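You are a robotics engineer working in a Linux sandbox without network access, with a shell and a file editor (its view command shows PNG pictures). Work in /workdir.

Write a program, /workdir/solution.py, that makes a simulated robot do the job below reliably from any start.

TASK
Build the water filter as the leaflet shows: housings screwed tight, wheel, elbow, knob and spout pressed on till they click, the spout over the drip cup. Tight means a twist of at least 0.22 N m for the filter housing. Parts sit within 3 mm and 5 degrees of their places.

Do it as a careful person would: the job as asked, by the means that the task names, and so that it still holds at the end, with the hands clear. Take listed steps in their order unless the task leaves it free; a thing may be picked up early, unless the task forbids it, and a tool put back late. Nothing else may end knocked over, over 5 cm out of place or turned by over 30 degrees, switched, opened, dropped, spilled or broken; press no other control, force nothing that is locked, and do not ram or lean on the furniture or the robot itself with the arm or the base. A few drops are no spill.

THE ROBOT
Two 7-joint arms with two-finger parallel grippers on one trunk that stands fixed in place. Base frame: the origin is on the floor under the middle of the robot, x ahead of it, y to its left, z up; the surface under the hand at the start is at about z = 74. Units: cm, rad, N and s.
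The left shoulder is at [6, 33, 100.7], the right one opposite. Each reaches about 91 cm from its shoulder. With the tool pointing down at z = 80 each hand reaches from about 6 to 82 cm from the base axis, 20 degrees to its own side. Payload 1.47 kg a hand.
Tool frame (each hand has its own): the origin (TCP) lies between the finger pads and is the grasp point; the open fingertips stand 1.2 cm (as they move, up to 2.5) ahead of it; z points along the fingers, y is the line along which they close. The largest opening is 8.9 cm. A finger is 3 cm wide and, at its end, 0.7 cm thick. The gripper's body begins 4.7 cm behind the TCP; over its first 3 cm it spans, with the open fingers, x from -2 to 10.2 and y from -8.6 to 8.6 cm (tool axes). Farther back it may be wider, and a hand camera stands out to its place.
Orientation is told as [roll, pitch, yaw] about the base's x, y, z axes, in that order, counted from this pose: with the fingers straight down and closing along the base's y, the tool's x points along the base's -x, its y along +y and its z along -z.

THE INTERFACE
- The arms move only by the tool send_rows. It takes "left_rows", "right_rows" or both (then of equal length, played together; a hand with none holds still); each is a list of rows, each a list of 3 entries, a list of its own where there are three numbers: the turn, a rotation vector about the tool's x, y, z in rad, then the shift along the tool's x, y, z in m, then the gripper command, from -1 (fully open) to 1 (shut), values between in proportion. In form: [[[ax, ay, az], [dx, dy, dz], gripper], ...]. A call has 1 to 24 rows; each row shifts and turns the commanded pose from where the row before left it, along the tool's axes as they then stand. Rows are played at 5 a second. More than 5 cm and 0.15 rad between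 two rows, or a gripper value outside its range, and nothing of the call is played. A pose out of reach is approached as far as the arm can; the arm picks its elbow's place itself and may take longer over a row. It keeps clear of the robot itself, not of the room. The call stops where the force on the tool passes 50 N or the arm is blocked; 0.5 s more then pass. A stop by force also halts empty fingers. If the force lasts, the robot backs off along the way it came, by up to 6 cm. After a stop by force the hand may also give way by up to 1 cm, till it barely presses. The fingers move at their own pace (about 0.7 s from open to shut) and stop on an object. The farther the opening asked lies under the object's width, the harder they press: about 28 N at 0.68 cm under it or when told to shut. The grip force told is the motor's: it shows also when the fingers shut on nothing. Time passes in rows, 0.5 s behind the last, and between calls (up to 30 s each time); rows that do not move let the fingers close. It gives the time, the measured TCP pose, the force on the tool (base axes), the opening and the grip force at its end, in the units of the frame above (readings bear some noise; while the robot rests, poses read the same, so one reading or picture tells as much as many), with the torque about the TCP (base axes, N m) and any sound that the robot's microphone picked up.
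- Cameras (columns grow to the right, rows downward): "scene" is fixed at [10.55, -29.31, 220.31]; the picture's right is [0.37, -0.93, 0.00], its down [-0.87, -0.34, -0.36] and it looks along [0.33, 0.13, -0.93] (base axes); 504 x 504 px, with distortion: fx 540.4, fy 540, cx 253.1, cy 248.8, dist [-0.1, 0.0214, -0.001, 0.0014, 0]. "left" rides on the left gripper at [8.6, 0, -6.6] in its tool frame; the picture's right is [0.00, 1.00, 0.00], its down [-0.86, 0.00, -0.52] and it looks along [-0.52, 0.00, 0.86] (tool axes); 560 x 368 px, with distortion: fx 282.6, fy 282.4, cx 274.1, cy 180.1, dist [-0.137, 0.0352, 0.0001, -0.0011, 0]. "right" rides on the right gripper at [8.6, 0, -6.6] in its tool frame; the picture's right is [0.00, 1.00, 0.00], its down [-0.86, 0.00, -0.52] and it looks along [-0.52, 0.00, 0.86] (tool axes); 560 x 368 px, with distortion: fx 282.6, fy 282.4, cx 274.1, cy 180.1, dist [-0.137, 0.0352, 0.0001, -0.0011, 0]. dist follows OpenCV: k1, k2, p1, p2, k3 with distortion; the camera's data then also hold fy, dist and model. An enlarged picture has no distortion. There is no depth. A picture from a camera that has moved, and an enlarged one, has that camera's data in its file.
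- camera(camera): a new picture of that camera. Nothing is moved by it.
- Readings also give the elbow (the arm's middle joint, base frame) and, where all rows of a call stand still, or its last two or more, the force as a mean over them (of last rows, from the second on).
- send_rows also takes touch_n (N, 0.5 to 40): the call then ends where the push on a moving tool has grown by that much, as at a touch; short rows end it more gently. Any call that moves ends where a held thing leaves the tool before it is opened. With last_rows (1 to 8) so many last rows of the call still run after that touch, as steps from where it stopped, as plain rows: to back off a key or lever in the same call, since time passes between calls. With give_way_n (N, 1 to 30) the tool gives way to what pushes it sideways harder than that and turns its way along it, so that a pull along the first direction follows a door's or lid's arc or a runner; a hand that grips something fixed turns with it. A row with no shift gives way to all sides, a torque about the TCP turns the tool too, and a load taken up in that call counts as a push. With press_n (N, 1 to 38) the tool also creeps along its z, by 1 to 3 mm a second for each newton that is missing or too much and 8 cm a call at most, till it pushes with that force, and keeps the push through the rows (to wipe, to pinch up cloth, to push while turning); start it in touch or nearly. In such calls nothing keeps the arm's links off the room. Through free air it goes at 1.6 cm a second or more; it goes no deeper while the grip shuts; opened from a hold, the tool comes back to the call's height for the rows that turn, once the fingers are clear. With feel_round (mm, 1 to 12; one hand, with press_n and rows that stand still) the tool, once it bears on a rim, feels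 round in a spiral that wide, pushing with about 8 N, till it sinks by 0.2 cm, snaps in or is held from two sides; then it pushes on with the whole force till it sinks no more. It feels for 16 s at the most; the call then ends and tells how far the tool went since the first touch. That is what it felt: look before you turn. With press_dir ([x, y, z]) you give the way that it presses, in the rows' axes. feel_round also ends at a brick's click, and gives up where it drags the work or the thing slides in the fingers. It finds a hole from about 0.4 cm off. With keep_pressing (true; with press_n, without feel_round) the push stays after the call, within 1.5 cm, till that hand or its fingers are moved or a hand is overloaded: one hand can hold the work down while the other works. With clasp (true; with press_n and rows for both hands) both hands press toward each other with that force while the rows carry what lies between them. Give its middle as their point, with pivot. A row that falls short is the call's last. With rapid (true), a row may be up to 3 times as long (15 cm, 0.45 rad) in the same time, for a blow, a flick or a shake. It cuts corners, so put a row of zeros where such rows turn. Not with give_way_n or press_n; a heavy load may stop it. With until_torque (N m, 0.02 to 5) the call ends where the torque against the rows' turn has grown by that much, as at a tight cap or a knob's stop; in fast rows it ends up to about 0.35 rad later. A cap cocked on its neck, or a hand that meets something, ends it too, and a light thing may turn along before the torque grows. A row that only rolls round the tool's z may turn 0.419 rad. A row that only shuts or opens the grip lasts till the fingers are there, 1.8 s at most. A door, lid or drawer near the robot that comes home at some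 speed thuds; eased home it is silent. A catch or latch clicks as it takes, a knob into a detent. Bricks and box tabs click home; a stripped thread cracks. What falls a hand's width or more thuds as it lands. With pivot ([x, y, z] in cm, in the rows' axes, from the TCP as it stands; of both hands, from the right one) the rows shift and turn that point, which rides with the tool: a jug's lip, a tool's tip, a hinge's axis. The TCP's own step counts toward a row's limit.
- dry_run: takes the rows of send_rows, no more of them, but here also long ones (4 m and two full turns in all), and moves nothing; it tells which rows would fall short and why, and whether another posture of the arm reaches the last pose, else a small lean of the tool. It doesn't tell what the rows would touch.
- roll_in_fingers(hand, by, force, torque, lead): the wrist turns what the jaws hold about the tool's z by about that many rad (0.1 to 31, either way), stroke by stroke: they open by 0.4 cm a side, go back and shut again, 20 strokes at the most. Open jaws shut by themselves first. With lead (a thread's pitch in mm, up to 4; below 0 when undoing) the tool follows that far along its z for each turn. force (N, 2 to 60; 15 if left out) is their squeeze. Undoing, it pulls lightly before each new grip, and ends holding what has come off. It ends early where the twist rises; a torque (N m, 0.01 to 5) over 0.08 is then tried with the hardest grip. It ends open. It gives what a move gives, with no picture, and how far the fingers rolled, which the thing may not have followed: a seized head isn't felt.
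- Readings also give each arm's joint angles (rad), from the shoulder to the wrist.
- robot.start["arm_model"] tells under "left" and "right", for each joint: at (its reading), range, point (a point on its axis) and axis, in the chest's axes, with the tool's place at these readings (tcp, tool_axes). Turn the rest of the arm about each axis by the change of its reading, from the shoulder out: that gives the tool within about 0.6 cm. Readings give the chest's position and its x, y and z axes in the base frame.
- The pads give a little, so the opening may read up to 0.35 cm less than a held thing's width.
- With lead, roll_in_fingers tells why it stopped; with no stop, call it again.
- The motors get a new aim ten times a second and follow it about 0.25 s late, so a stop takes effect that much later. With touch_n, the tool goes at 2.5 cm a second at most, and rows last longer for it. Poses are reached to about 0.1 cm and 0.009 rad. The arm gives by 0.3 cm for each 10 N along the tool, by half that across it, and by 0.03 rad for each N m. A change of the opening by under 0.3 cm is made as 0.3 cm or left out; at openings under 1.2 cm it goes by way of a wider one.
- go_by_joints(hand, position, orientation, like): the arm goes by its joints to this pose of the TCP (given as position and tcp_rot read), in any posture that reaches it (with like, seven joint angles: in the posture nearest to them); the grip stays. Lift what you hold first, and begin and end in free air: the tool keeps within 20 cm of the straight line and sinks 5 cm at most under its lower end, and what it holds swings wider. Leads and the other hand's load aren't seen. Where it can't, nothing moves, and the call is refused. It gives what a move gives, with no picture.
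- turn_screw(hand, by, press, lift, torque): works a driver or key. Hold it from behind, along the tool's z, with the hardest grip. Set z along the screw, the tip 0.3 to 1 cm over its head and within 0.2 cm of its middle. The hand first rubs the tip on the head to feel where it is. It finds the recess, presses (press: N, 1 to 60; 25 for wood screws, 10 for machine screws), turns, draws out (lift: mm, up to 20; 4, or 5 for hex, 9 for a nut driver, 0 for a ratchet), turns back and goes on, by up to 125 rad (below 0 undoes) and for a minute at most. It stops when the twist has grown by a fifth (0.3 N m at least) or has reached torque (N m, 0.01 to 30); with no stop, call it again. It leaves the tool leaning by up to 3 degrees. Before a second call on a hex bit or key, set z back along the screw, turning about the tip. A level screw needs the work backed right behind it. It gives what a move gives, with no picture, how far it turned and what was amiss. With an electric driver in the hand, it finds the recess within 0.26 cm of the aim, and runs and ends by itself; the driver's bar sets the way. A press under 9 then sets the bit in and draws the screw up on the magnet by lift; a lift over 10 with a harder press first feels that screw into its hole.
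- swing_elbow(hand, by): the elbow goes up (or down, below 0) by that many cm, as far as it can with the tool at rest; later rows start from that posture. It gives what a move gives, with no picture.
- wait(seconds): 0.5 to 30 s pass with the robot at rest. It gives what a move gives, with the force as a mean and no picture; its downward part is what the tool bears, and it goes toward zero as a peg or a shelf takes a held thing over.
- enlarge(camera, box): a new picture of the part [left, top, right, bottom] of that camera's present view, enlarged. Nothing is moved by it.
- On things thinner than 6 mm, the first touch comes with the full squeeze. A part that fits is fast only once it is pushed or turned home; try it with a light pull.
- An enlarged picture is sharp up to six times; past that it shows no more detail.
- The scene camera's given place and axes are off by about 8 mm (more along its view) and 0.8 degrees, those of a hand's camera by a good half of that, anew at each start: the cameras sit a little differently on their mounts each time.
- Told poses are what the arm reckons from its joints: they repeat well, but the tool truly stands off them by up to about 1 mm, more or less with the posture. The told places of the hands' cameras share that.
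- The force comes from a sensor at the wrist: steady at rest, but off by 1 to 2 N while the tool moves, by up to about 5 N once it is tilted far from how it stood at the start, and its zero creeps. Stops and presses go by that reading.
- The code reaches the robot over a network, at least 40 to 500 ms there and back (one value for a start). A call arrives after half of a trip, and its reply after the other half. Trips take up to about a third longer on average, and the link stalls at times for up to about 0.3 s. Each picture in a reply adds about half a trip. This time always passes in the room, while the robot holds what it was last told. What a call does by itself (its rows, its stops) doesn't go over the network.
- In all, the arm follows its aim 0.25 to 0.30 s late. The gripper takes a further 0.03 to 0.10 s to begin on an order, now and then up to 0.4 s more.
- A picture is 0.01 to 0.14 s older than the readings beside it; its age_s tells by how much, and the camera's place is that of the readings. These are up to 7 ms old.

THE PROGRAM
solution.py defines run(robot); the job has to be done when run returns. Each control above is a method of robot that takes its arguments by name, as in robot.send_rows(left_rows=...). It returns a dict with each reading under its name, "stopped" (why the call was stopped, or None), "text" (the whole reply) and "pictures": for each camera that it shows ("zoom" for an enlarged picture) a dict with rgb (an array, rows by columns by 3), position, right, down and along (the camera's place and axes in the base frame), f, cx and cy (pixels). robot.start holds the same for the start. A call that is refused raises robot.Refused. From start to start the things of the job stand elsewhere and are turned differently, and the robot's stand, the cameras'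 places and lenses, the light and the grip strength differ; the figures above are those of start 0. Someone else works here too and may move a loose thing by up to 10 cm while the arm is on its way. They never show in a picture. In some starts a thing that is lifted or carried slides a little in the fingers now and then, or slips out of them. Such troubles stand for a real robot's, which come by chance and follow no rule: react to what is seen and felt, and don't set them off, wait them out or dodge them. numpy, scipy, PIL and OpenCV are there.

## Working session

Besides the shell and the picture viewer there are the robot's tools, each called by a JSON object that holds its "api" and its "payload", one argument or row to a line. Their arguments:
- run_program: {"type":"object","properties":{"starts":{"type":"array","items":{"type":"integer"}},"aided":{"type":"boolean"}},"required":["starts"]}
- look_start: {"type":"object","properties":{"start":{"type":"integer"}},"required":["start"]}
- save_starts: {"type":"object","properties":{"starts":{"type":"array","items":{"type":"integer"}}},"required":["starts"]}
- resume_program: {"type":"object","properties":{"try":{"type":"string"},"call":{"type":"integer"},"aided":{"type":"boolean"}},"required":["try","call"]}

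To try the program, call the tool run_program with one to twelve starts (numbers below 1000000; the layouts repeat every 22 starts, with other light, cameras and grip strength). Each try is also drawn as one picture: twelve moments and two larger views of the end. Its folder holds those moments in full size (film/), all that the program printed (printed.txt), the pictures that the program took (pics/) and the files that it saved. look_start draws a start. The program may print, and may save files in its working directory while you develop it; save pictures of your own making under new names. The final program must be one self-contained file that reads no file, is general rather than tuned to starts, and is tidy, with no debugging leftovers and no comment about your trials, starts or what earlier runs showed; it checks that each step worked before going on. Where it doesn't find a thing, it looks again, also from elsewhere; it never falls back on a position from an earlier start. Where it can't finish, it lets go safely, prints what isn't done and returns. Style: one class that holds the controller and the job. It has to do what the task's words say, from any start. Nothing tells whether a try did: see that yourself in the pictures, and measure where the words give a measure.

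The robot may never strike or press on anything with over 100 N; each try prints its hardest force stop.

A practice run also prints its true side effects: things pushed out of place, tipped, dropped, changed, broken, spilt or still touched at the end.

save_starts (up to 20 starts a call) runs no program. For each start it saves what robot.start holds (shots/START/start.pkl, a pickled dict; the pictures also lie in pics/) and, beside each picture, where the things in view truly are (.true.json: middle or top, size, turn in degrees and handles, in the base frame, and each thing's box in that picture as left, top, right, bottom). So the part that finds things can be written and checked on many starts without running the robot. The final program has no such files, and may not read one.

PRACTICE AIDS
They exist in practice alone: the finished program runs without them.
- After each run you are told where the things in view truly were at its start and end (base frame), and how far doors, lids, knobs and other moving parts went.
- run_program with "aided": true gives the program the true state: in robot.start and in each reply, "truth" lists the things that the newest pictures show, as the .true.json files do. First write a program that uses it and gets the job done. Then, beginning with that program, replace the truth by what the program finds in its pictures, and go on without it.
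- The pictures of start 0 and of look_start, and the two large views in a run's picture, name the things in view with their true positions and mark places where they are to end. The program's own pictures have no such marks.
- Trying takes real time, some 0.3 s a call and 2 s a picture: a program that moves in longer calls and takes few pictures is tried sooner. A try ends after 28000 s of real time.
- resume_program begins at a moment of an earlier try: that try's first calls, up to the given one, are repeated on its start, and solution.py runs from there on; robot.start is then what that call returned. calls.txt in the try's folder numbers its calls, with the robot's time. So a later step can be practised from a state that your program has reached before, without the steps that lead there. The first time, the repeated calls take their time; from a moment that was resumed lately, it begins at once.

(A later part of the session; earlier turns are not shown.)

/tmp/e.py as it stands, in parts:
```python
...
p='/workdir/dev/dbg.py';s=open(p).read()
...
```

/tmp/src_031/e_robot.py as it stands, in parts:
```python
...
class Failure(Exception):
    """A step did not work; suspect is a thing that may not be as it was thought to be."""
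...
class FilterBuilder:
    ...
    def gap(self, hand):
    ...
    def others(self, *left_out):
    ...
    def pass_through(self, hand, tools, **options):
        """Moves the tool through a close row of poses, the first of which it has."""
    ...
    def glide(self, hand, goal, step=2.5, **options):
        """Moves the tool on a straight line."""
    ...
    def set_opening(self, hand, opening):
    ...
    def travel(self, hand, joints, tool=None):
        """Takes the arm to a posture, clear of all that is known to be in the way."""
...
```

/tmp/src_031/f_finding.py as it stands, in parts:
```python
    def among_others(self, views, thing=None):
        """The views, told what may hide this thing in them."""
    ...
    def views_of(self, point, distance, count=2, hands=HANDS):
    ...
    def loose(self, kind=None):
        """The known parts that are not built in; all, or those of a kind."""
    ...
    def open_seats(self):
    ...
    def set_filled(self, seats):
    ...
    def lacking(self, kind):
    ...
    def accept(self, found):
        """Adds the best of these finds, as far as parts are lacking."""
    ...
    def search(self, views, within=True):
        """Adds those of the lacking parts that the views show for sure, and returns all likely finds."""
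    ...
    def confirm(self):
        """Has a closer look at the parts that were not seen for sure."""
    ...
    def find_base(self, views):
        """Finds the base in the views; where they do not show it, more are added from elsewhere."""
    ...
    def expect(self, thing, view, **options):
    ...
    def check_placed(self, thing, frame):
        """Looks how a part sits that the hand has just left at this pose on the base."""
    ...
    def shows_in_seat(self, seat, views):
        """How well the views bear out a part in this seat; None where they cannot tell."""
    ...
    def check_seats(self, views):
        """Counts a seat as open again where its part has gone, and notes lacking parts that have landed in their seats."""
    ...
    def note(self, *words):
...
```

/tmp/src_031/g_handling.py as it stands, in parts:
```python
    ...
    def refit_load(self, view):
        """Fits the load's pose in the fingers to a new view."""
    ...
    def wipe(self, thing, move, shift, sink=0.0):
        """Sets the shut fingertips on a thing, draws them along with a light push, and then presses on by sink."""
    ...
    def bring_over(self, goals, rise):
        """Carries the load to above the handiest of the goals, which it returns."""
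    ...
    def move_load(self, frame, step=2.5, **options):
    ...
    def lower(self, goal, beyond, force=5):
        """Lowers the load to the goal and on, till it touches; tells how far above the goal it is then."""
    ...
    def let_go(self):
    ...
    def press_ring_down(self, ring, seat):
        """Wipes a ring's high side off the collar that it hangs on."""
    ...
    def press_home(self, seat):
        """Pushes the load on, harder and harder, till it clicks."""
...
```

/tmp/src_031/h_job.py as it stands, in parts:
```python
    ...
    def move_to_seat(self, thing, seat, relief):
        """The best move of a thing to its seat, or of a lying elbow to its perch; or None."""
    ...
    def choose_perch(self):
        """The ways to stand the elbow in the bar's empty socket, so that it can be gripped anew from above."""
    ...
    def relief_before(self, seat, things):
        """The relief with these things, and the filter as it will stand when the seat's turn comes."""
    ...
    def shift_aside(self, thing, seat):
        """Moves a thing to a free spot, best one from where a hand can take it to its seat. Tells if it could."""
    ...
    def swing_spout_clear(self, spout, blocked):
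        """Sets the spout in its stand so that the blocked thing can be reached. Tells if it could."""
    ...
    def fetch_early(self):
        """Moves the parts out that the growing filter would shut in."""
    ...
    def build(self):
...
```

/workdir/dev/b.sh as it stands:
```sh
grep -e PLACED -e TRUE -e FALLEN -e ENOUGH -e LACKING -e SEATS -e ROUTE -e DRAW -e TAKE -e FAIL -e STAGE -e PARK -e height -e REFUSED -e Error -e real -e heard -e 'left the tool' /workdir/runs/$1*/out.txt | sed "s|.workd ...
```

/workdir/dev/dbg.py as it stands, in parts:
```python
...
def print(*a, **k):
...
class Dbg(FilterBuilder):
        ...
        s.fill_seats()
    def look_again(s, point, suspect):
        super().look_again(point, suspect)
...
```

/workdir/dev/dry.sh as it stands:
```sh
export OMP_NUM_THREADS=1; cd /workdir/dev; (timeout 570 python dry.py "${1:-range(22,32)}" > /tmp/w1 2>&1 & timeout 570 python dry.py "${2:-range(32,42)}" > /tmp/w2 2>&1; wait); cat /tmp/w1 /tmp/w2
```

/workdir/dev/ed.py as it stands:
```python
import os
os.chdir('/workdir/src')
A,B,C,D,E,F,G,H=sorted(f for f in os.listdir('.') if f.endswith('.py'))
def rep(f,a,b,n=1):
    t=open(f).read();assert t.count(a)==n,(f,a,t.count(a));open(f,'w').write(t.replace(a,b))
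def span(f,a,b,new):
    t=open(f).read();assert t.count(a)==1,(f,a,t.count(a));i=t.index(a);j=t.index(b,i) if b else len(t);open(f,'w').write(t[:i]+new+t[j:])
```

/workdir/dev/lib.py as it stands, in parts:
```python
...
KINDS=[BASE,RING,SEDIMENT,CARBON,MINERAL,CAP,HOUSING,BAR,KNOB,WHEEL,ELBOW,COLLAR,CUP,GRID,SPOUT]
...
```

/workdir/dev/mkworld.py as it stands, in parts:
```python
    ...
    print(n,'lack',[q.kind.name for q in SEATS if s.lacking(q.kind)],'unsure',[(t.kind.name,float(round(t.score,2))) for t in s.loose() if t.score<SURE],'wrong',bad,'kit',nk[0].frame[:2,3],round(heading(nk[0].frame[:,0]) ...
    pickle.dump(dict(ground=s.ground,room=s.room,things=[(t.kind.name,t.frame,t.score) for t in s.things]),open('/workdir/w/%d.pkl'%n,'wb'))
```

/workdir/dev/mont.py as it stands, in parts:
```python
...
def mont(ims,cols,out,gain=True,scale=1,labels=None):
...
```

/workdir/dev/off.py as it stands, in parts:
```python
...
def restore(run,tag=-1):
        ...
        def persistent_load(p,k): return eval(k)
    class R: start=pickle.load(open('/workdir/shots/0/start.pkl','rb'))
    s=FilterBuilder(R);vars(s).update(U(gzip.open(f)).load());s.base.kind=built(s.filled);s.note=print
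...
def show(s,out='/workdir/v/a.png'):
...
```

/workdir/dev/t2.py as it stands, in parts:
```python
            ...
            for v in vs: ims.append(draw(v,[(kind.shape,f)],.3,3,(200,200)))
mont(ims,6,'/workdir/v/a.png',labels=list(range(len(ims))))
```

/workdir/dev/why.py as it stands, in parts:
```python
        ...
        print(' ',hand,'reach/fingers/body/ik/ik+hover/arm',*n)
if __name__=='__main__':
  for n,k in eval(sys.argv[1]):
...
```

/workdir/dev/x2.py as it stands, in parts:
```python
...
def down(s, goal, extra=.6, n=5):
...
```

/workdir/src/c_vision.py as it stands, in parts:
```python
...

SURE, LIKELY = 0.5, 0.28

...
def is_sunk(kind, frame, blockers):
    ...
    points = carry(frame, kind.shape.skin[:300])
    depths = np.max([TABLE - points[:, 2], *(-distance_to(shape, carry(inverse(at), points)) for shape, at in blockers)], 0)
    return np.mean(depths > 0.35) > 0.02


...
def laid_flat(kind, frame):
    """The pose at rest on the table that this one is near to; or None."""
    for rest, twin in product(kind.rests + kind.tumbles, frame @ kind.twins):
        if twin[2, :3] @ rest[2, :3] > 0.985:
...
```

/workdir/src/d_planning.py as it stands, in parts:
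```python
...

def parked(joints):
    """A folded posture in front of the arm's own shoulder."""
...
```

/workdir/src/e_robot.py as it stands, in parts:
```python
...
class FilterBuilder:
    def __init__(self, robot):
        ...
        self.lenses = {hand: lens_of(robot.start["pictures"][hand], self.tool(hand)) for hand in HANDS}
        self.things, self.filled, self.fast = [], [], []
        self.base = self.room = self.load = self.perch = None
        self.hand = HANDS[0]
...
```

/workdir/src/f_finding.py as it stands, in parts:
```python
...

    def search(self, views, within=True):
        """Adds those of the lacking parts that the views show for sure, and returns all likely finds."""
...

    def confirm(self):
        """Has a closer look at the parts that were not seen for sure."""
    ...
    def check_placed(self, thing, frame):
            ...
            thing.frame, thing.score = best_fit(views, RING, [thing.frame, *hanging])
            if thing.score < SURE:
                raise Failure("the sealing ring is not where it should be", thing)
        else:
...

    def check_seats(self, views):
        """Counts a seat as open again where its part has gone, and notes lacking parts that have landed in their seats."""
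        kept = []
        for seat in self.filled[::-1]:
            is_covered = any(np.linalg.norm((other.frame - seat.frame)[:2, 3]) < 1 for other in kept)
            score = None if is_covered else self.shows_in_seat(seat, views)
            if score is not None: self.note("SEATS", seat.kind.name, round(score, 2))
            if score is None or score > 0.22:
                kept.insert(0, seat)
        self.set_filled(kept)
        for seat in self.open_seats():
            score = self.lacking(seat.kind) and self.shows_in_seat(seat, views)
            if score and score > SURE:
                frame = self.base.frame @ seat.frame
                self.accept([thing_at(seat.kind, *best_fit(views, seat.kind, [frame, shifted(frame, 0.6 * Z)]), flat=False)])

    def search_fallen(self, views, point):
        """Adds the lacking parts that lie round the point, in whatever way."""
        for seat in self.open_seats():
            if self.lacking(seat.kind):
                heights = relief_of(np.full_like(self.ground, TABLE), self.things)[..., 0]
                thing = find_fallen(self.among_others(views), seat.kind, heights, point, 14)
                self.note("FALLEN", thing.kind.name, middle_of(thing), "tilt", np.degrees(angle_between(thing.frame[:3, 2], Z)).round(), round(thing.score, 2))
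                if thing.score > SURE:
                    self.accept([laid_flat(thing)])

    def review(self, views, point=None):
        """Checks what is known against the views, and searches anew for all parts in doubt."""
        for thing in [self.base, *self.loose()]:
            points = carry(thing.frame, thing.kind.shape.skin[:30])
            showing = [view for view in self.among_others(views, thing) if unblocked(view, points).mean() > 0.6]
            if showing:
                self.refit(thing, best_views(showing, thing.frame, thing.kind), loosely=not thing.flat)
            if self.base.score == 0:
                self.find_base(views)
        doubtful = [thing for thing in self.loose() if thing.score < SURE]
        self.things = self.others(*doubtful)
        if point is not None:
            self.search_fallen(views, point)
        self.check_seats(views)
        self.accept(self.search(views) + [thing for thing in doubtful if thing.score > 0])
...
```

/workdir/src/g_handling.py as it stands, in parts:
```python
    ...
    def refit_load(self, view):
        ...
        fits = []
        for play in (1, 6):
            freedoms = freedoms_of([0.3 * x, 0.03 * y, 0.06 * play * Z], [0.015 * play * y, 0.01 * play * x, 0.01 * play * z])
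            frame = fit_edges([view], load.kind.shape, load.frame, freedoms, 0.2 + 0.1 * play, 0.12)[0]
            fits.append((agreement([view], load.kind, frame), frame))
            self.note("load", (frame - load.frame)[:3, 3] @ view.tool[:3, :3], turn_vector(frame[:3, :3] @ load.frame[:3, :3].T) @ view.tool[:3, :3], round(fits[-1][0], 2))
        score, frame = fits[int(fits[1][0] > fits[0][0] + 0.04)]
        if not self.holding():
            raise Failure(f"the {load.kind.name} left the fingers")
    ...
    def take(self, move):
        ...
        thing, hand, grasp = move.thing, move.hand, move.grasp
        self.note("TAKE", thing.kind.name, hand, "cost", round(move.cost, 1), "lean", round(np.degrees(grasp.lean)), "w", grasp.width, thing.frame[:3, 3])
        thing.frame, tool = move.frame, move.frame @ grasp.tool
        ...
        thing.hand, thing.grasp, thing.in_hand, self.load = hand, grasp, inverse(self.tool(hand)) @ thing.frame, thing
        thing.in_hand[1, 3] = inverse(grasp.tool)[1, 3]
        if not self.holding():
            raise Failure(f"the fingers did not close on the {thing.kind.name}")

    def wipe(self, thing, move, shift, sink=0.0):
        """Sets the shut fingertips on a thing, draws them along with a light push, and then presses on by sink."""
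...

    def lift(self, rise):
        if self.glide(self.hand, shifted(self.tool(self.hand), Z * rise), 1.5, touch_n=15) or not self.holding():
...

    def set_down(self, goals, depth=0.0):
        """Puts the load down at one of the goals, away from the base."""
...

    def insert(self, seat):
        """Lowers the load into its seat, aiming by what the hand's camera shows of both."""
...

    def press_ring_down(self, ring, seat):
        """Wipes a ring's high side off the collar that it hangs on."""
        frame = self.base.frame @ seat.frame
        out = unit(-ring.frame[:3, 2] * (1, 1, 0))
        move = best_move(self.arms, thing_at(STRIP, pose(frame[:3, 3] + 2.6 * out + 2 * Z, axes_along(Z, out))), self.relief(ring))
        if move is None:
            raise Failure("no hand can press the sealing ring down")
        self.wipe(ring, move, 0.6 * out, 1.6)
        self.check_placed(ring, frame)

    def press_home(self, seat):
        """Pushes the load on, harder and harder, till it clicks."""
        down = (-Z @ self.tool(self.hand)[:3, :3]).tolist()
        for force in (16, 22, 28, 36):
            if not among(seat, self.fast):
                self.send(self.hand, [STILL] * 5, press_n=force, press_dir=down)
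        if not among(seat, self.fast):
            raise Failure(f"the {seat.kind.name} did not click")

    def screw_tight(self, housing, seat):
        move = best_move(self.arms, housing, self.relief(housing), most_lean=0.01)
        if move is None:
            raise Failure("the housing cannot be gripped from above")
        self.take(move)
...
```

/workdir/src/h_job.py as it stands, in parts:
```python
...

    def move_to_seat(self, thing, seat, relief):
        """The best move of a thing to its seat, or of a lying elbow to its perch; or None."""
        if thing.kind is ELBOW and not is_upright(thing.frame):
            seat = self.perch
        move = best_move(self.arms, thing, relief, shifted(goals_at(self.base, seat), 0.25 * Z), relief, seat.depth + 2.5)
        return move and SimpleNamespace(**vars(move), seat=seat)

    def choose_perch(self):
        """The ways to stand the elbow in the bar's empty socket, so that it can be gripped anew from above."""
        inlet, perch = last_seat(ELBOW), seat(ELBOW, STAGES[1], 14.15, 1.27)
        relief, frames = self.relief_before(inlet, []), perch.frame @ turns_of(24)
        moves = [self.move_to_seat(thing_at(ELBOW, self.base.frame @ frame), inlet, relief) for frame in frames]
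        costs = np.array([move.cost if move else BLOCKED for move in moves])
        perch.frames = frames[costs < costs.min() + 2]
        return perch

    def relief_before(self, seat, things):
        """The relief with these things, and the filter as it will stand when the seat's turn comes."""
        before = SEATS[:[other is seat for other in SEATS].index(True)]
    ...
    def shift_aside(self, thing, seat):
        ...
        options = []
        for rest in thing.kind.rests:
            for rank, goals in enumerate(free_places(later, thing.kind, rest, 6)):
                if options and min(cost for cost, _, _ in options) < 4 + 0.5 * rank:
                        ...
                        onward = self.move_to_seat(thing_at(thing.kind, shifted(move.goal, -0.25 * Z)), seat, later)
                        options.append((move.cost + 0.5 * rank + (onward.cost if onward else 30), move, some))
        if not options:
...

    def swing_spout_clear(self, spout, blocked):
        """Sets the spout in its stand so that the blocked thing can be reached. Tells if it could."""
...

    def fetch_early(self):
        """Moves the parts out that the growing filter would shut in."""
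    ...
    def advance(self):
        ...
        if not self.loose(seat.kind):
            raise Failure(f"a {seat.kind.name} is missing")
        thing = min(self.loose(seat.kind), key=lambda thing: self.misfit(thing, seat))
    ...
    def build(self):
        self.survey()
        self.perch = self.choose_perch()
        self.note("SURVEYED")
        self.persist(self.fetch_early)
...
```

View /workdir/start0/pics/000_scene.png

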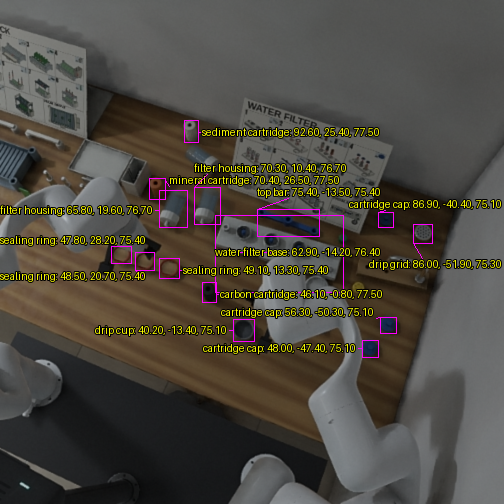

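```bash
cd /workdir/dev && cat > /tmp/e1.py <<'EOF'
from ed import *
# vision
rep(C,'''    depths = np.max([TABLE - points[:, 2], *(-distance_to(shape, carry(inverse(at), points)) for shape, at in blockers)], 0)
    return np.mean(depths > 0.35) > 0.02''','''    depths = [-distance_to(shape, carry(inverse(at), points)) for shape, at in blockers if shape is not STAND.shape]
    return np.mean(np.max([TABLE - points[:, 2], *depths], 0) > 0.35) > 0.035''')
rep(C,'''    """The pose at rest on the table that this one is near to; or None."""
    for rest, twin in product(kind.rests + kind.tumbles, frame @ kind.twins):''','''    """The pose at rest on the table or a holder that this one is near to; or None."""
    for rest, twin in product(kind.rests + kind.tumbles + kind.raised, frame @ kind.twins):''')
# planning
rep(D,'''def parked(joints):''','''def can_follow(arm, relief, joints, tools, gap):
    """Whether the arm can go from a posture through a close row of tool poses."""
    for tool in tools:
        joints, reached = solve_joints(arm, tool[None], joints, rounds=6)
        if not reached[0] or crowding(relief, arm_points(arm, joints), (1, 1, 1, 0), 1.0)[0]:
            return False
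    return not crowding(relief, spread(tools, hand_points(gap)), (1, 1, 0, 0)).any()


def parked(joints):''')
# robot
rep(E,'''        self.things, self.filled, self.fast = [], [], []
        self.base = self.room = self.load = self.perch = None''','''        self.things, self.filled, self.fast, self.perches = [], [], [], []
        self.base = self.room = self.load = None''')
# finding
span(F,'    def search(self, views','    def confirm(','''    def search(self, views, within=True, tumbled=False):
        """Adds those of the lacking parts that the views show for sure, and returns the likely finds."""
        likely = []
        for group in SEARCH_ORDER:
            wanted = [kind for kind in group if self.lacking(kind)]
            maps_at = colour_maps(views, self.things, self.room) if wanted else None
            for kind in wanted:
                taken = footprints([thing for thing in self.things if thing.kind is not STAND], 0.4)
                allowed = (self.room == 0) & (tumbled | (MAP[..., 0] > 28)) & within & (~taken | (kind is SPOUT))
                found = find(self.among_others(views), maps_at, kind, self.lacking(kind), allowed, tumbled)
                self.note("found", kind.name, *['(%.1f %.1f %.1f) up %.1f s %.2f' % (*t.frame[:3, 3], t.frame[2, 2], t.score) for t in found[:4]])
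                likely += found[:self.lacking(kind) + 2]
                self.accept(thing for thing in found if thing.score > SURE)
        return likely

''')
rep(F,'''            if thing.score < SURE:
                raise Failure("the sealing ring''','''            if thing.score < FAIR:
                raise Failure("the sealing ring''')
rep(C,'SURE, LIKELY = 0.5, 0.28','SURE, FAIR, LIKELY = 0.5, 0.36, 0.28')
span(F,'    def check_seats(','    def look_again(','''    def check_seats(self, views):
        """Counts a seat as open again where its part has gone."""
        kept = []
        for seat in self.filled[::-1]:
            is_covered = any(np.linalg.norm((other.frame - seat.frame)[:2, 3]) < 1 for other in kept)
            score = None if is_covered else self.shows_in_seat(seat, views)
            self.note("SEATS", seat.kind.name, score)
            if score is None or score > 0.22:
                kept.insert(0, seat)
        self.set_filled(kept)

    def fallen(self, views, kind, point, reach, hints=()):
        """The likeliest pose near the point of a lacking part, in whatever way it lies."""
        heights = relief_of(np.full_like(self.ground, TABLE), self.things)[..., 0]
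        thing = find_fallen(self.among_others(views), kind, heights, point, reach, hints)
        self.note("FALLEN", kind.name, middle_of(thing), "tilt", np.degrees(angle_between(thing.frame[:3, 2], Z)).round(), round(thing.score, 2), "flat", thing.flat, "reach", reach)
        return thing

    def examine(self, finds):
        """Has a close look at finds, the likeliest first, and adds those that it bears out, as they prove to lie."""
        examined = []
        for thing in sorted(finds, key=lambda thing: -thing.score):
            same_kind = [other for other in examined if other.kind is thing.kind]
            if thing.score > LIKELY and self.lacking(thing.kind) and not overlaps(thing, self.loose() + same_kind):
                self.things.append(thing)
                views = self.views_of(middle_of(thing), 19 + np.ptp(thing.kind.shape.skin, axis=0).max() / 2)
                self.things = self.others(thing)
                examined.append(self.fallen(views, thing.kind, middle_of(thing), 3, [thing.frame]))
                self.accept(other for other in examined[-1:] if other.score > SURE + 0.05)
        self.accept(thing for thing in examined if thing.score > FAIR)

    def review(self, views, point=None):
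        """Checks what is known against the views, and searches anew for all parts in doubt, also round the point."""
        for thing in [self.base, *self.loose()]:
            points = carry(thing.frame, thing.kind.shape.skin[:30])
            showing = [view for view in self.among_others(views, thing) if unblocked(view, points).mean() > 0.6]
            if showing:
                self.refit(thing, best_views(showing, thing.frame, thing.kind), loosely=not thing.flat)
            if self.base.score == 0:
                self.find_base(views)
        self.check_seats(views)
        finds = [thing for thing in self.loose() if thing.score < SURE]
        self.things = self.others(*finds)
        for seat in filter(lambda seat: self.lacking(seat.kind), self.open_seats()):
            finds.append(thing_at(seat.kind, self.base.frame @ seat.frame, self.shows_in_seat(seat, views) or 0, flat=False))
            if point is not None and seat is last_seat(seat.kind):
                finds.append(self.fallen(views, seat.kind, point, 14))
        known = self.others()
        finds += self.search(views, tumbled=True)
        self.things = known
        self.examine(finds)

''')
# handling
rep(G,'''"lean", round(np.degrees(grasp.lean)), "w"''','''"lean", round(np.degrees(angle_between(move.frame[:3, :3] @ grasp.tool[:3, 2], -Z))), "w"''')
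rep(G,'''        thing.in_hand[1, 3] = inverse(grasp.tool)[1, 3]
''','''        thing.in_hand[1, 3] = inverse(grasp.tool)[1, 3]
        if grasp.is_rough:
            grasp.width = max(self.gap(hand), 0.9)
''')
rep(G,'most_lean=0.01','choice=straight_grasps(HOUSING)')
rep(G,'''        for play in (1, 6):
            freedoms = freedoms_of([0.3 * x, 0.03 * y, 0.06 * play * Z], [0.015 * play * y, 0.01 * play * x, 0.01 * play * z])
            frame = fit_edges([view], load.kind.shape, load.frame, freedoms, 0.2 + 0.1 * play, 0.12)[0]
            fits.append((agreement([view], load.kind, frame), frame))
''','''        for play, sunk in ((1, 0), (6, 0), (4, 0.6)):
            freedoms = freedoms_of([0.3 * x, 0.03 * y, 0.06 * play * Z], [0.015 * play * y, 0.01 * play * x, 0.01 * play * z])
            frame = fit_edges([view], load.kind.shape, shifted(load.frame, -sunk * Z), freedoms, 0.2 + 0.1 * play, 0.12)[0]
            fits.append((agreement([view], load.kind, frame) - 0.04 * (play > 1) - 0.05 * sunk, frame))
''')
rep(G,'''        score, frame = fits[int(fits[1][0] > fits[0][0] + 0.04)]
''','''        frame = max(fits, key=lambda fit: fit[0])[1]
''')
span(G,'    def wipe(','    def lift(','')
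span(G,'    def set_down(','    def insert(','''    def set_down(self, goals):
        """Puts the load down on the table, at one of the goals."""
        load = self.load
        goal = self.bring_over(goals, 3)
        self.refit_load(self.picture(self.hand))
        if self.move_load(shifted(goal, 0.8 * Z), touch_n=8) or self.lower(goal, 0.8) > 0.6:
            raise Failure(f"something is in the way of the {load.kind.name}")
        self.let_go()
        load.frame, load.flat, load.score = goal, True, SURE
        self.expect(load, self.picture(self.hand))

''')
span(G,'    def press_ring_down(','    def press_home(','''    def press_ring_down(self, ring, seat):
        """Wipes a ring's high side off the collar that it hangs on, with the shut fingertips, and presses it down."""
        frame = self.base.frame @ seat.frame
        out = unit(-ring.frame[:3, 2] * (1, 1, 0))
        move = best_move(self.arms, thing_at(STRIP, pose(frame[:3, 3] + 2.6 * out + 2 * Z, axes_along(Z, out))), self.relief(ring))
        if move is None:
            raise Failure("no hand can press the sealing ring down")
        hand, tool, seen_at = move.hand, move.frame @ move.grasp.tool, middle_of(ring)
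        self.set_opening(hand, 4)
        self.travel(hand, move.joints)
        self.expect(ring, self.picture(hand))
        tool = shifted(tool, middle_of(ring) - seen_at)
        self.set_opening(hand, 0)
        self.glide(hand, shifted(tool, 1.5 * Z), touch_n=8)
        self.glide(hand, shifted(tool, -0.7 * Z), 0.15, touch_n=2)
        self.glide(hand, shifted(self.tool(hand), 0.6 * out), 0.25, press_n=3, press_dir=(-Z @ tool[:3, :3]).tolist())
        self.glide(hand, shifted(self.tool(hand), -1.6 * Z), 0.2, touch_n=5)
        self.note("height of ring", (self.tool(hand) - tool)[:3, 3])
        self.glide(hand, shifted(self.tool(hand), HOVER * Z), touch_n=8)
        self.set_opening(hand, 5)
        self.check_placed(ring, frame)

''')
# job
span(H,'    def move_to_seat(','    def relief_before(','''    def move_to_seat(self, thing, seat, relief):
        """The best move of a thing to its seat, or to its perch if it has one and lies on its side; or None."""
        if thing.frame[2, 2] < 0.9:
            seat = next((perch for perch in self.perches if perch.kind is thing.kind), seat)
        move = best_move(self.arms, thing, relief, shifted(goals_at(self.base, seat), 0.25 * Z), relief, seat.depth + 2.5)
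        return move and SimpleNamespace(**vars(move), seat=seat)

    def add_perch(self, perch, leeway):
        """Finds the turns in which a part can stand loosely in a socket, to be gripped anew from above."""
        home = last_seat(perch.kind)
        relief, frames, skin_of = self.relief_before(home, []), perch.frame @ turns_of(24), perch.kind.shape.skin
        moves = [self.move_to_seat(thing_at(perch.kind, self.base.frame @ frame), home, relief) for frame in frames]
        costs = np.array([move.cost if move else BLOCKED for move in moves])
        costs += crowding(relief, spread(self.base.frame @ frames, skin_of[skin_of[:, 2] > 2.5]), (0, 0, BLOCKED, 0))
        perch.frames = frames[costs < costs.min() + leeway]
        self.perches.append(perch)

''')
rep(H,'''        for rest in thing.kind.rests:
            for rank''','''        for rest in thing.kind.rests + thing.kind.tumbles:
            for rank''')
rep(H,'''(onward.cost if onward else 30), move, some))''','''(onward.cost if onward else 40 - 8 * rest[2, 2]), move, some))''')
span(H,'    def swing_spout_clear(','    def fetch_early(','''    def swing_spout_clear(self, spout, blocked, choice):
        """Turns the standing spout about its stem, so that the blocked thing can be reached. Tells if it could."""
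        relief, home, options = self.relief(spout), last_seat(SPOUT), []
        later, neck = self.relief_before(home, self.others(self.base, *self.loose())), SPOUT.shape.skin[SPOUT.shape.skin[:, 2] > 2.5]
        moves = list(filter(None, (best_move({hand: arm}, spout, relief, choice=[grasp])
                                   for hand, arm in self.arms.items() for grasp in straight_grasps(SPOUT))))
        for steps, way in product(range(6, 25, 3), (1, -1)):
            sweep = spout.frame @ turns_of(48)[way * np.arange(steps + 1)]
            move = cheapest(move for move in moves if can_follow(self.arms[move.hand], relief, move.joints, sweep @ move.grasp.tool, 2.4))
            if move and not crowding(relief, spread(sweep, neck), (1, 1, 1, 0)).any():
                turned = thing_at(SPOUT, sweep[-1])
                pick = best_move(self.arms, blocked, relief_of(self.ground, [*self.others(spout, blocked), turned]), choice=choice)
                onward = pick and self.move_to_seat(turned, home, later)
                to_base = distance_to(BASE.shape, carry(inverse(self.base.frame) @ turned.frame, neck) * (1, 1, 0)).min()
                if pick:
                    cost = move.cost + pick.cost + (onward.cost if onward else 30) + 0.5 * max(8 - to_base, 0) + 0.1 * steps
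                    options.append((cost, move, sweep))
        if options:
            cost, move, sweep = min(options, key=lambda option: option[0])
            self.note("PARK", round(cost, 1), len(sweep))
            self.turn_in_place(move, inverse(sweep[0]) @ sweep)
        return bool(options)

    def clear_way_to(self, blocked, choice=None):
        """Moves away a part that keeps the hands from the blocked one. Tells if it could."""
        def distance(other):
            return distance_to(other.kind.shape, carry(inverse(other.frame), [middle_of(blocked)]))[0]

        near = sorted((other for other in self.loose() if other is not blocked and distance(other) < 30), key=distance)
        if best_move(self.arms, blocked, self.relief(blocked), choice=choice):
            return False
        for count, other in enumerate(near):
            if best_move(self.arms, blocked, self.relief(blocked, *near[:count + 1]), choice=choice):
                if other.kind is SPOUT and other.frame[2, 2] > 0.9:
                    return self.swing_spout_clear(other, blocked, choice)
                return self.shift_aside(other, last_seat(other.kind)) or self.clear_way_to(other)
        return False

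    def pluck_out(self, thing):
        """Takes a thing out of a tight spot by whatever grip there is room for. Tells if it could."""
        relief, choice = self.relief(thing), rough_grasps(thing)
        rest = pose(-Z * (thing.kind.shape.skin @ thing.frame[2, :3]).min(), thing.frame[:3, :3])
        goals = np.vstack(free_places(relief, thing.kind, rest, 3))
        move = best_move(self.arms, thing, relief, shifted(goals, 0.25 * Z), relief, 3, choice)
        if move is None:
            return self.clear_way_to(thing, choice)
        self.note("PLUCK", thing.kind.name, round(move.cost, 1))
        self.take(move)
        self.lift(HOVER)
        self.set_down(goals)
        self.things = self.others(thing)
        self.examine([thing])
        return True

    def bring_in_reach(self, thing, seat):
        if not (self.clear_way_to(thing) or self.shift_aside(thing, seat) or self.pluck_out(thing)):
            raise Failure(f"no hand can get at the {thing.kind.name}", thing)

''')
rep(G,'''    def insert(self, seat):''','''    def turn_in_place(self, move, turns):
        """Grips a thing and takes it through these turns about its own axis."""
        self.take(move)
        tools = move.thing.frame @ turns @ inverse(move.thing.in_hand)
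        if self.pass_through(self.hand, tools, touch_n=12):
            raise Failure(f"the {move.thing.kind.name} does not turn")
        self.let_go()
        self.expect(move.thing, self.picture(self.hand))

    def insert(self, seat):''')
rep(H,'''f"a {seat.kind.name} is missing"''','''f"no {seat.kind.name} is to be seen"''')
rep(H,'''        self.perch = self.choose_perch()
''','''        self.add_perch(seat(ELBOW, STAGES[1], 14.15, 1.27), 2)
        self.add_perch(seat(SPOUT, OUTLET, 3.2, 1.6), 7)
''')
EOF
python /tmp/e1.py
cat > dry.py <<'EOF'
from off import *
def world(n,cls=FilterBuilder):
    class R: start=pickle.load(open('/workdir/shots/0/start.pkl','rb'))
    s=cls(R);d=pickle.load(open('/workdir/w/%d.pkl'%n,'rb'));s.ground,s.room=d['ground'],d['room']
    s.things=[thing_at([k for k in KINDS+[STAND,NEXT_KIT] if k.name==a][0],f,sc) for a,f,sc in d['things']];s.base=s.things[0];s.log=[]
    for t in s.loose(SPOUT):t.frame[2,3]=TABLE+.6
    return s
def lean(m):return np.degrees(angle_between(m.frame[:3,:3]@m.grasp.tool[:3,2],-Z))
class Dry(FilterBuilder):
    def take(s,m):
        s.m=m;s.load=m.thing;m.thing.frame=m.frame;s.log.append('%s%s%s%.0f/%.0f'%('ROUGH'*m.grasp.is_rough,m.thing.kind.name.split()[-1][:4],m.hand[0].upper(),m.cost,lean(m)))
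    def look_again(s,*a):pass
    def examine(s,f):s.things+=f
    def inspect(s):return True
    def turn_in_place(s,m,turns):
        s.take(m);m.thing.frame=m.thing.frame@turns[-1];s.load=None;s.log[-1]+='TURN%.0f'%np.degrees(heading(turns[-1][:,0]))
    def lift(s,r):pass
    def set_down(s,goals,depth=0):
        s.load.frame=goals[np.abs(goals-s.m.goal).sum((1,2)).argmin()];s.log[-1]+='>(%.0f,%.0f,t%.0f)'%(*s.load.frame[:2,3],np.degrees(angle_between(s.load.frame[:3,2],Z)));s.load=None
    def put_in(s,move):
        seat=move.seat
        s.take(move);s.load.frame=shifted(move.goal,-Z*(.25+seat.drop));s.fast+=[seat]*seat.clicks;s.load=None
        if move.cost<6 and seat.kind is not ELBOW and seat.kind is not SPOUT and lean(move)<35:s.log.pop()
    def screw_tight(s,h,q):
        s.fast.append(q)
        assert best_move(s.arms,h,s.relief(h),choice=straight_grasps(HOUSING))
    def picture(s,h):pass
    def refit(s,*a):return True
    def persist(s,step,*a):
        for i in range(10):
            if step(*a):return
        raise Failure('loop')
    def survey(s):pass
if __name__=='__main__':
  for n in eval(sys.argv[1]):
    s=world(n,Dry);t=time.time()
    try:s.build()
    except Failure as e:s.log.append('FAIL %s'%e);show(s,'/workdir/v/f%d.png'%n)
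    print(n,'%.0fs'%(time.time()-t),[len(p.frames) for p in s.perches],*s.log,flush=True)
EOF
sed -i 's/DRAW/PLUCK/' b.sh; sh dry.sh
```

```text
Traceback (most recent call last):
  File "/workdir/dev/dry.py", line 39, in <module>
    print(n,'%.0fs'%(time.time()-t),[len(p.frames) for p in s.perches],*s.log,flush=True)
                                                            ^^^^^^^^^
AttributeError: 'Dry' object has no attribute 'perches'. Did you mean: 'perch'?
Traceback (most recent call last):
  File "/workdir/dev/dry.py", line 39, in <module>
    print(n,'%.0fs'%(time.time()-t),[len(p.frames) for p in s.perches],*s.log,flush=True)
                                                            ^^^^^^^^^
AttributeError: 'Dry' object has no attribute 'perches'. Did you mean: 'perch'?Traceback (most recent call last):
  File "/tmp/e1.py", line 1, in <module>
    from ed import *
ModuleNotFoundError: No module named 'ed'
```

```bash
cd /workdir/dev && PYTHONPATH=. python /tmp/e1.py && sh dry.sh
```

```text
22 18s [8, 21] barL3/45>(39,4,t0) cartL2/45 housL3/60 housR4/60 housL6/33 elboR5/15 elboL3/30 gridR2/30>(44,0,t0) spouR2/45
23 28s [11, 21] barR2/15>(46,2,t0) ringL0/0>(38,18,t0) housL3/60 housL7/30 elboR3/0>(46,-1,t90) elboR4/15 elboL2/15 wheeR6/15 spouR2/30
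24 23s [12, 21] barL2/30>(45,2,t0) housL3/45 housL5/15>(37,-12,t90) housL3/60 FAIL no hand can get at the elbow
25 21s [12, 21] barR1/15>(45,4,t0) elboR4/15 elboL2/15 gridR2/15>(44,-0,t0) spouR2/30
26 19s [11, 21] barL2/30>(54,3,t0) housL2/60 housL3/60 housL3/60 FAIL no hand can get at the elbow
27 24s [24, 21] housR3/45 housL6/33 ROUGHelboR10/30>(44,7,t90) elboL3/0 elboR3/15 spouR1/15
28 24s [12, 21] barL1/15>(39,-13,t0) housL2/60 housL8/33>(50,3,t90) housL3/60 FAIL no hand can get at the elbow
29 19s [11, 21] barL2/30>(44,-1,t0) ringL0/0>(52,11,t0) cartL2/45 capR4/45 housL3/60 housL9/30 FAIL no hand can get at the elbow
30 15s [24, 21] housL3/45 elboR4/0 elboL2/15 FAIL no hand can get at the drip cup
31 25s [12, 21] housL7/33>(39,3,t90) housL3/60 elboR4/15 elboL2/15 spouR2/45
32 21s [24, 21] capR5/60 housL3/60 housL6/30 elboR3/0 elboL5/0 spouR2/45
33 20s [24, 21] housL3/45 housL3/45 housL6/30>(43,-5,t90) housL3/60 elboL3/0 elboR2/15 spouR6/15
34 23s [24, 21] FAIL no hand can get at the cartridge cap
35 32s [12, 21] barL2/15>(52,-0,t0) housR2/60 housL3/45 housL7/30 elboR14/15>(46,6,t90) elboL5/60 elboL2/15 spouR2/45
36 37s [12, 21] barL2/15>(44,-0,t0) knobL2/15>(52,0,t0) capR4/45 housL3/60 housL7/33 elboR4/15>(46,1,t90) elboL5/60 elboL2/15 spouR2/45
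37 37s [12, 21] elboR11/30>(43,-1,t90) cartL3/45 elboR4/15 elboL2/15 spouR2/30
38 33s [12, 21] barR1/0>(44,-1,t0) housL2/60 housL3/60 housL6/15 elboR3/0>(46,1,t90) elboL5/60 elboL3/15 FAIL no hand can get at the spout collar
39 23s [11, 21] housL9/30 housL6/15>(48,4,t90) housL2/60 elboR4/15 elboL2/15 FAIL no hand can get at the wheel
40 18s [9, 21] cartL3/45 capR9/60 housL3/45 housL3/60 housL9/15 ROUGHelboR5/0>(42,-1,t90) elboR4/15 elboL3/30 spouR2/30
41 24s [12, 21] barL1/15>(46,-6,t0) capR3/45 housL6/47>(48,7,t90) housL3/60 FAIL no hand can get at the elbow
```

```bash
cd /workdir/dev && cat > /tmp/d1.py <<'EOF'
from dry import *
s=world(24,Dry);sp=s.loose(SPOUT)[0];relief=s.relief(sp);print(sp.frame)
neck=SPOUT.shape.skin[SPOUT.shape.skin[:, 2] > 2.5]
print(len(SPOUT.grasps),[(g.cost,g.tool[:3,3].round(1)) for g in straight_grasps(SPOUT)])
for hand,arm in s.arms.items():
  for g in straight_grasps(SPOUT):
    m=best_move({hand:arm},sp,relief,choice=[g])
    if m:
        print(hand,m.cost,m.joints)
        for way in (1,-1):
            print([int(can_follow(arm,relief,m.joints,sp.frame@turns_of(48)[way*np.arange(k+1)]@g.tool,2.4)) for k in range(0,25,3)],[int(crowding(relief,spread(sp.frame@turns_of(48)[way*np.arange(k+1)],neck),(1,1,1,0)).any()) for k in range(0,25,3)])
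EOF
PYTHONPATH=. python /tmp/d1.py
```

```text
Traceback (most recent call last):
  File "/tmp/d1.py", line 1, in <module>
    from dry import *
  File "/workdir/dev/dry.py", line 1, in <module>
    from off import *
  File "/workdir/dev/off.py", line 3, in <module>
    from lib import *
  File "/workdir/dev/lib.py", line 2, in <module>
    for f in sorted(glob.glob('/workdir/src/[a-d]_*.py')): exec(compile(open(f).read(),f,'exec'))
                                                           ~~~~^^^^^^^^^^^^^^^^^^^^^^^^^^^^^^^^^^
  File "/workdir/src/a_geometry.py", line 13, in <module>
    import cv2
ModuleNotFoundError: No module named 'cv2'
```

```bash
cd /workdir/dev && echo $PYTHONPATH; cp /tmp/d1.py d1.py; python d1.py
```

```text
[[ -1.      0.027   0.     71.566]
 [ -0.027  -1.      0.    -42.138]
 [  0.      0.      1.     74.6  ]
 [  0.      0.      0.      1.   ]]
109 [(np.float64(0.0), array([ 0.,  0., 10.])), (np.float64(0.375), array([ 0. , -0.7, 10. ])), (np.float64(5.0), array([ 0.,  0., 10.])), (np.float64(5.375), array([ 0. ,  0.7, 10. ]))]
```

```bash
cd /workdir/dev && cat > d1.py <<'EOF'
from dry import *
for n in (24,26,28,29,30,34,38,39,41):
  s=world(n,Dry);sp=s.loose(SPOUT)[0];relief=s.relief(sp);print(n,sp.frame[:2,3],np.degrees(heading(-sp.frame[:,1])).round())
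  out=[]
  for g in SPOUT.grasps:
    m=best_move(s.arms,sp,relief,choice=[g])
    if m: out.append('%.1f:%s'%(m.cost,(sp.frame@g.tool)[:3,2].round(1)))
  print(len(out),out[:5])
  arm=s.arms['right'];t=np.array([sp.frame@g.tool for g in straight_grasps(SPOUT)])
  print(postures_for(arm,relief,t)[1],postures_for(arm,relief,raised(t,7))[1],postures_for(arm,relief,raised(t,3))[1])
EOF
python d1.py
```

```text
24 [ 71.566 -42.138] 92.0
26 ['2.0:[ 0.  -0.5 -0.9]', '1.8:[ 0.  -0.7 -0.7]', '2.0:[ 0.  -0.5 -0.9]', '2.5:[ 0.  -0.7 -0.7]', '4.5:[ 0. -1. -0.]']
[1000.      8.24 1000.   1000.  ] [1000. 1000. 1000. 1000.] [1000.      8.24 1000.   1000.  ]
26 [ 71.36  -42.565] 91.0
23 ['2.0:[ 0.  -0.5 -0.9]', '1.8:[ 0.  -0.7 -0.7]', '2.7:[ 0.  -0.5 -0.9]', '2.5:[ 0.  -0.7 -0.7]', '4.5:[ 0. -1. -0.]']
[1000. 1000. 1000. 1000.] [1000. 1000. 1000. 1000.] [1000. 1000. 1000. 1000.]
28 [ 71.439 -42.538] 89.0
25 ['2.0:[-0.  -0.5 -0.9]', '1.8:[-0.  -0.7 -0.7]', '2.7:[-0.  -0.5 -0.9]', '2.5:[-0.  -0.7 -0.7]', '4.5:[-0. -1. -0.]']
[1000. 1000. 1000. 1000.] [1000. 1000. 1000. 1000.] [1000. 1000. 1000. 1000.]
29 [ 71.604 -42.164] 90.0
25 ['2.0:[ 0.  -0.5 -0.9]', '1.8:[ 0.  -0.7 -0.7]', '2.0:[ 0.  -0.5 -0.9]', '2.5:[ 0.  -0.7 -0.7]', '5.2:[ 0. -1. -0.]']
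[1000.      8.24 1000.   1000.  ] [1000. 1000. 1000. 1000.] [1000.      8.24 1000.   1000.  ]
30 [ 70.194 -42.555] 89.0
25 ['2.0:[-0.  -0.5 -0.9]', '1.8:[-0.  -0.7 -0.7]', '2.7:[-0.  -0.5 -0.9]', '2.5:[-0.  -0.7 -0.7]', '4.5:[-0. -1. -0.]']
[1000. 1000. 1000. 1000.] [1000. 1000. 1000. 1000.] [1000. 1000. 1000. 1000.]
34 [ 71.853 -42.741] 89.0
23 ['5.0:[-0.  -0.5 -0.9]', '1.8:[-0.  -0.7 -0.7]', '2.7:[-0.  -0.5 -0.9]', '2.5:[-0.  -0.7 -0.7]', '4.5:[-0. -1. -0.]']
[1000. 1000. 1000. 1000.] [1000. 1000. 1000. 1000.] [1000. 1000. 1000. 1000.]
38 [ 71.147 -41.554] 90.0
25 ['1.3:[ 0.  -0.5 -0.9]', '1.8:[ 0.  -0.7 -0.7]', '2.0:[ 0.  -0.5 -0.9]', '2.5:[ 0.  -0.7 -0.7]', '4.5:[ 0. -1. -0.]']
[   8.24    2.24    8.24 1000.  ] [1000.      8.24 1000.   1000.  ] [1000.      2.24 1000.   1000.  ]
39 [ 73.92  -48.212] 91.0
14 ['1.8:[ 0.  -0.7 -0.7]', '2.7:[ 0.  -0.5 -0.9]', '2.5:[ 0.  -0.7 -0.7]', '4.5:[ 0. -1. -0.]', '4.1:[ 0.  -0.9 -0.5]']
[1000. 1000. 1000. 1000.] [1000. 1000. 1000. 1000.] [1000. 1000. 1000. 1000.]
41 [ 71.296 -42.968] 84.0
21 ['5.0:[-0.  -0.5 -0.9]', '1.8:[-0.1 -0.7 -0.7]', '2.7:[-0.  -0.5 -0.9]', '2.5:[-0.1 -0.7 -0.7]', '5.2:[-0.1 -1.  -0. ]']
[1000. 1000. 1000. 1000.] [1000. 1000. 1000. 1000.] [1000. 1000. 1000. 1000.]
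```

```bash
cd /workdir/dev && cat > e1.py <<'EOF'
from ed import *
span(D,'def can_follow(','def parked(','''def reach_along(arm, relief, joints, tools, gap):
    """Through how many of a close row of tool poses the arm can go from a posture, and leave upward."""
    for count, tool in enumerate(tools):
        joints, reached = solve_joints(arm, np.array([tool, raised(tool, HOVER)]), joints, rounds=6)
        if (not reached.all() or crowding(relief, arm_points(arm, joints), (1, 1, 0, 0), 1.0).any()
                or crowding(relief, carry(tool, hand_points(gap)), (1, 1, 0, 0))):
            return count
    return len(tools)


''')
span(H,'        relief, home, options = self.relief(spout), last_seat','        if options:\n            cost, move, sweep','''        relief, home, options = self.relief(spout), last_seat(SPOUT), []
        later, neck = self.relief_before(home, self.others(self.base, *self.loose())), SPOUT.shape.skin[SPOUT.shape.skin[:, 2] > 2.5]
        moves = list(filter(None, (best_move(self.arms, spout, relief, choice=[grasp]) for grasp in SPOUT.grasps[:40])))
        for way in (1, -1):
            sweep = spout.frame @ turns_of(48)[way * np.arange(25)]
            reaches = [reach_along(self.arms[move.hand], relief, move.joints, sweep @ move.grasp.tool, 2.4) for move in moves]
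            for steps in range(6, 25, 2):
                move = cheapest(move for move, reach in zip(moves, reaches) if reach > steps)
                if move is None or crowding(relief, spread(sweep[:steps + 1], neck), (1, 1, 1, 0)).any():
                    break
                turned = thing_at(SPOUT, sweep[steps])
                pick = best_move(self.arms, blocked, relief_of(self.ground, [*self.others(spout, blocked), turned]), choice=choice)
                if pick:
                    onward = self.move_to_seat(turned, home, later)
                    to_base = distance_to(BASE.shape, carry(inverse(self.base.frame) @ turned.frame, neck) * (1, 1, 0)).min()
                    cost = move.cost + pick.cost + (onward.cost if onward else 30) + 0.5 * max(8 - to_base, 0) - 0.1 * steps
                    options.append((cost, move, sweep[:steps + 1]))
''')
EOF
python e1.py; sh dry.sh "[24,26,27,28,29]" "[30,34,38,39,41]"
```

```text
24 30s [12, 21] barL2/30>(45,2,t0) housL3/45 housL5/15>(37,-12,t90) housL3/60 spouR2/45TURN60 ROUGHelboR8/30>(41,-1,t90) elboR4/15 elboL2/15 gridR1/15>(44,-0,t0) spouR2/15
26 30s [11, 21] barL2/30>(54,3,t0) housL2/60 housL3/60 housL3/60 spouR2/45TURN60 elboR9/0>(46,-1,t90) elboR4/15 elboL2/15 wheeR9/30 spouR2/30
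27 24s [24, 21] housR3/45 housL6/33 ROUGHelboR10/30>(44,7,t90) elboL3/0 elboR3/15 spouR1/15
28 30s [12, 21] barL1/15>(39,-13,t0) housL2/60 housL8/33>(50,3,t90) housL3/60 spouR2/45TURN60 ROUGHelboR9/0>(46,1,t90) elboL5/60 elboL3/15 cupR12/30 gridR1/15>(44,0,t0) spouR2/30
29 20s [11, 21] barL2/30>(44,-1,t0) ringL0/0>(52,11,t0) cartL2/45 capR4/45 housL3/60 housL9/30 spouR2/45TURN60 elboR5/45 elboL2/15 spouR1/15
30 14s [24, 21] housL3/45 elboR4/0 elboL2/15 spouR4/60TURN75 cupR11/45 spouR2/30
34 32s [24, 21] spouR2/45TURN60 capR5/60 housL3/45 housL6/30 elboR3/15>(46,10,t90) elboL3/0 elboL8/90 spouR2/30
38 33s [12, 21] barR1/0>(44,-1,t0) housL2/60 housL3/60 housL6/15 elboR3/0>(46,1,t90) elboL5/60 elboL3/15 FAIL no hand can get at the spout collar
39 29s [11, 21] housL9/30 housL6/15>(48,4,t90) housL2/60 elboR4/15 elboL2/15 spouR2/45TURN60 ROUGHwheeR10/15>(44,1,t0) spouR2/30
41 40s [12, 21] barL1/15>(46,-6,t0) capR3/45 housL6/47>(48,7,t90) housL3/60 spouR2/45TURN60 elboR6/15>(46,1,t90) elboL5/60 elboL3/15 spouR2/45TURN-60 spouR2/45TURN60 gridR1/15>(44,0,t0) spouR2/45
```

```bash
cd /workdir/dev && cat > d1.py <<'EOF'
from dry import *
ims=[]
for n in (24,26,27,28,29,30,34,38,39,40,41,37):
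  s=world(n,Dry)
  r=s.relief()[320:480,110:310,0][::-1,::-1]-74
  ims.append(cv2.resize(cv2.applyColorMap(np.uint8(np.sqrt(r.clip(0,25))*51),cv2.COLORMAP_TURBO),None,fx=1.7,fy=1.7,interpolation=0))
  for t in s.loose():
    x,y=middle_of(t)[:2];cv2.putText(ims[-1],t.kind.name.split()[-1][:3],(int((-12.5-y)*4*1.7),int((90-x)*4*1.7)),0,.4,(255,255,255),1)
mont(ims,4,'/workdir/v/a.png',labels=(24,26,27,28,29,30,34,38,39,40,41,37))
EOF
python d1.py
```

```text
(no output)
```

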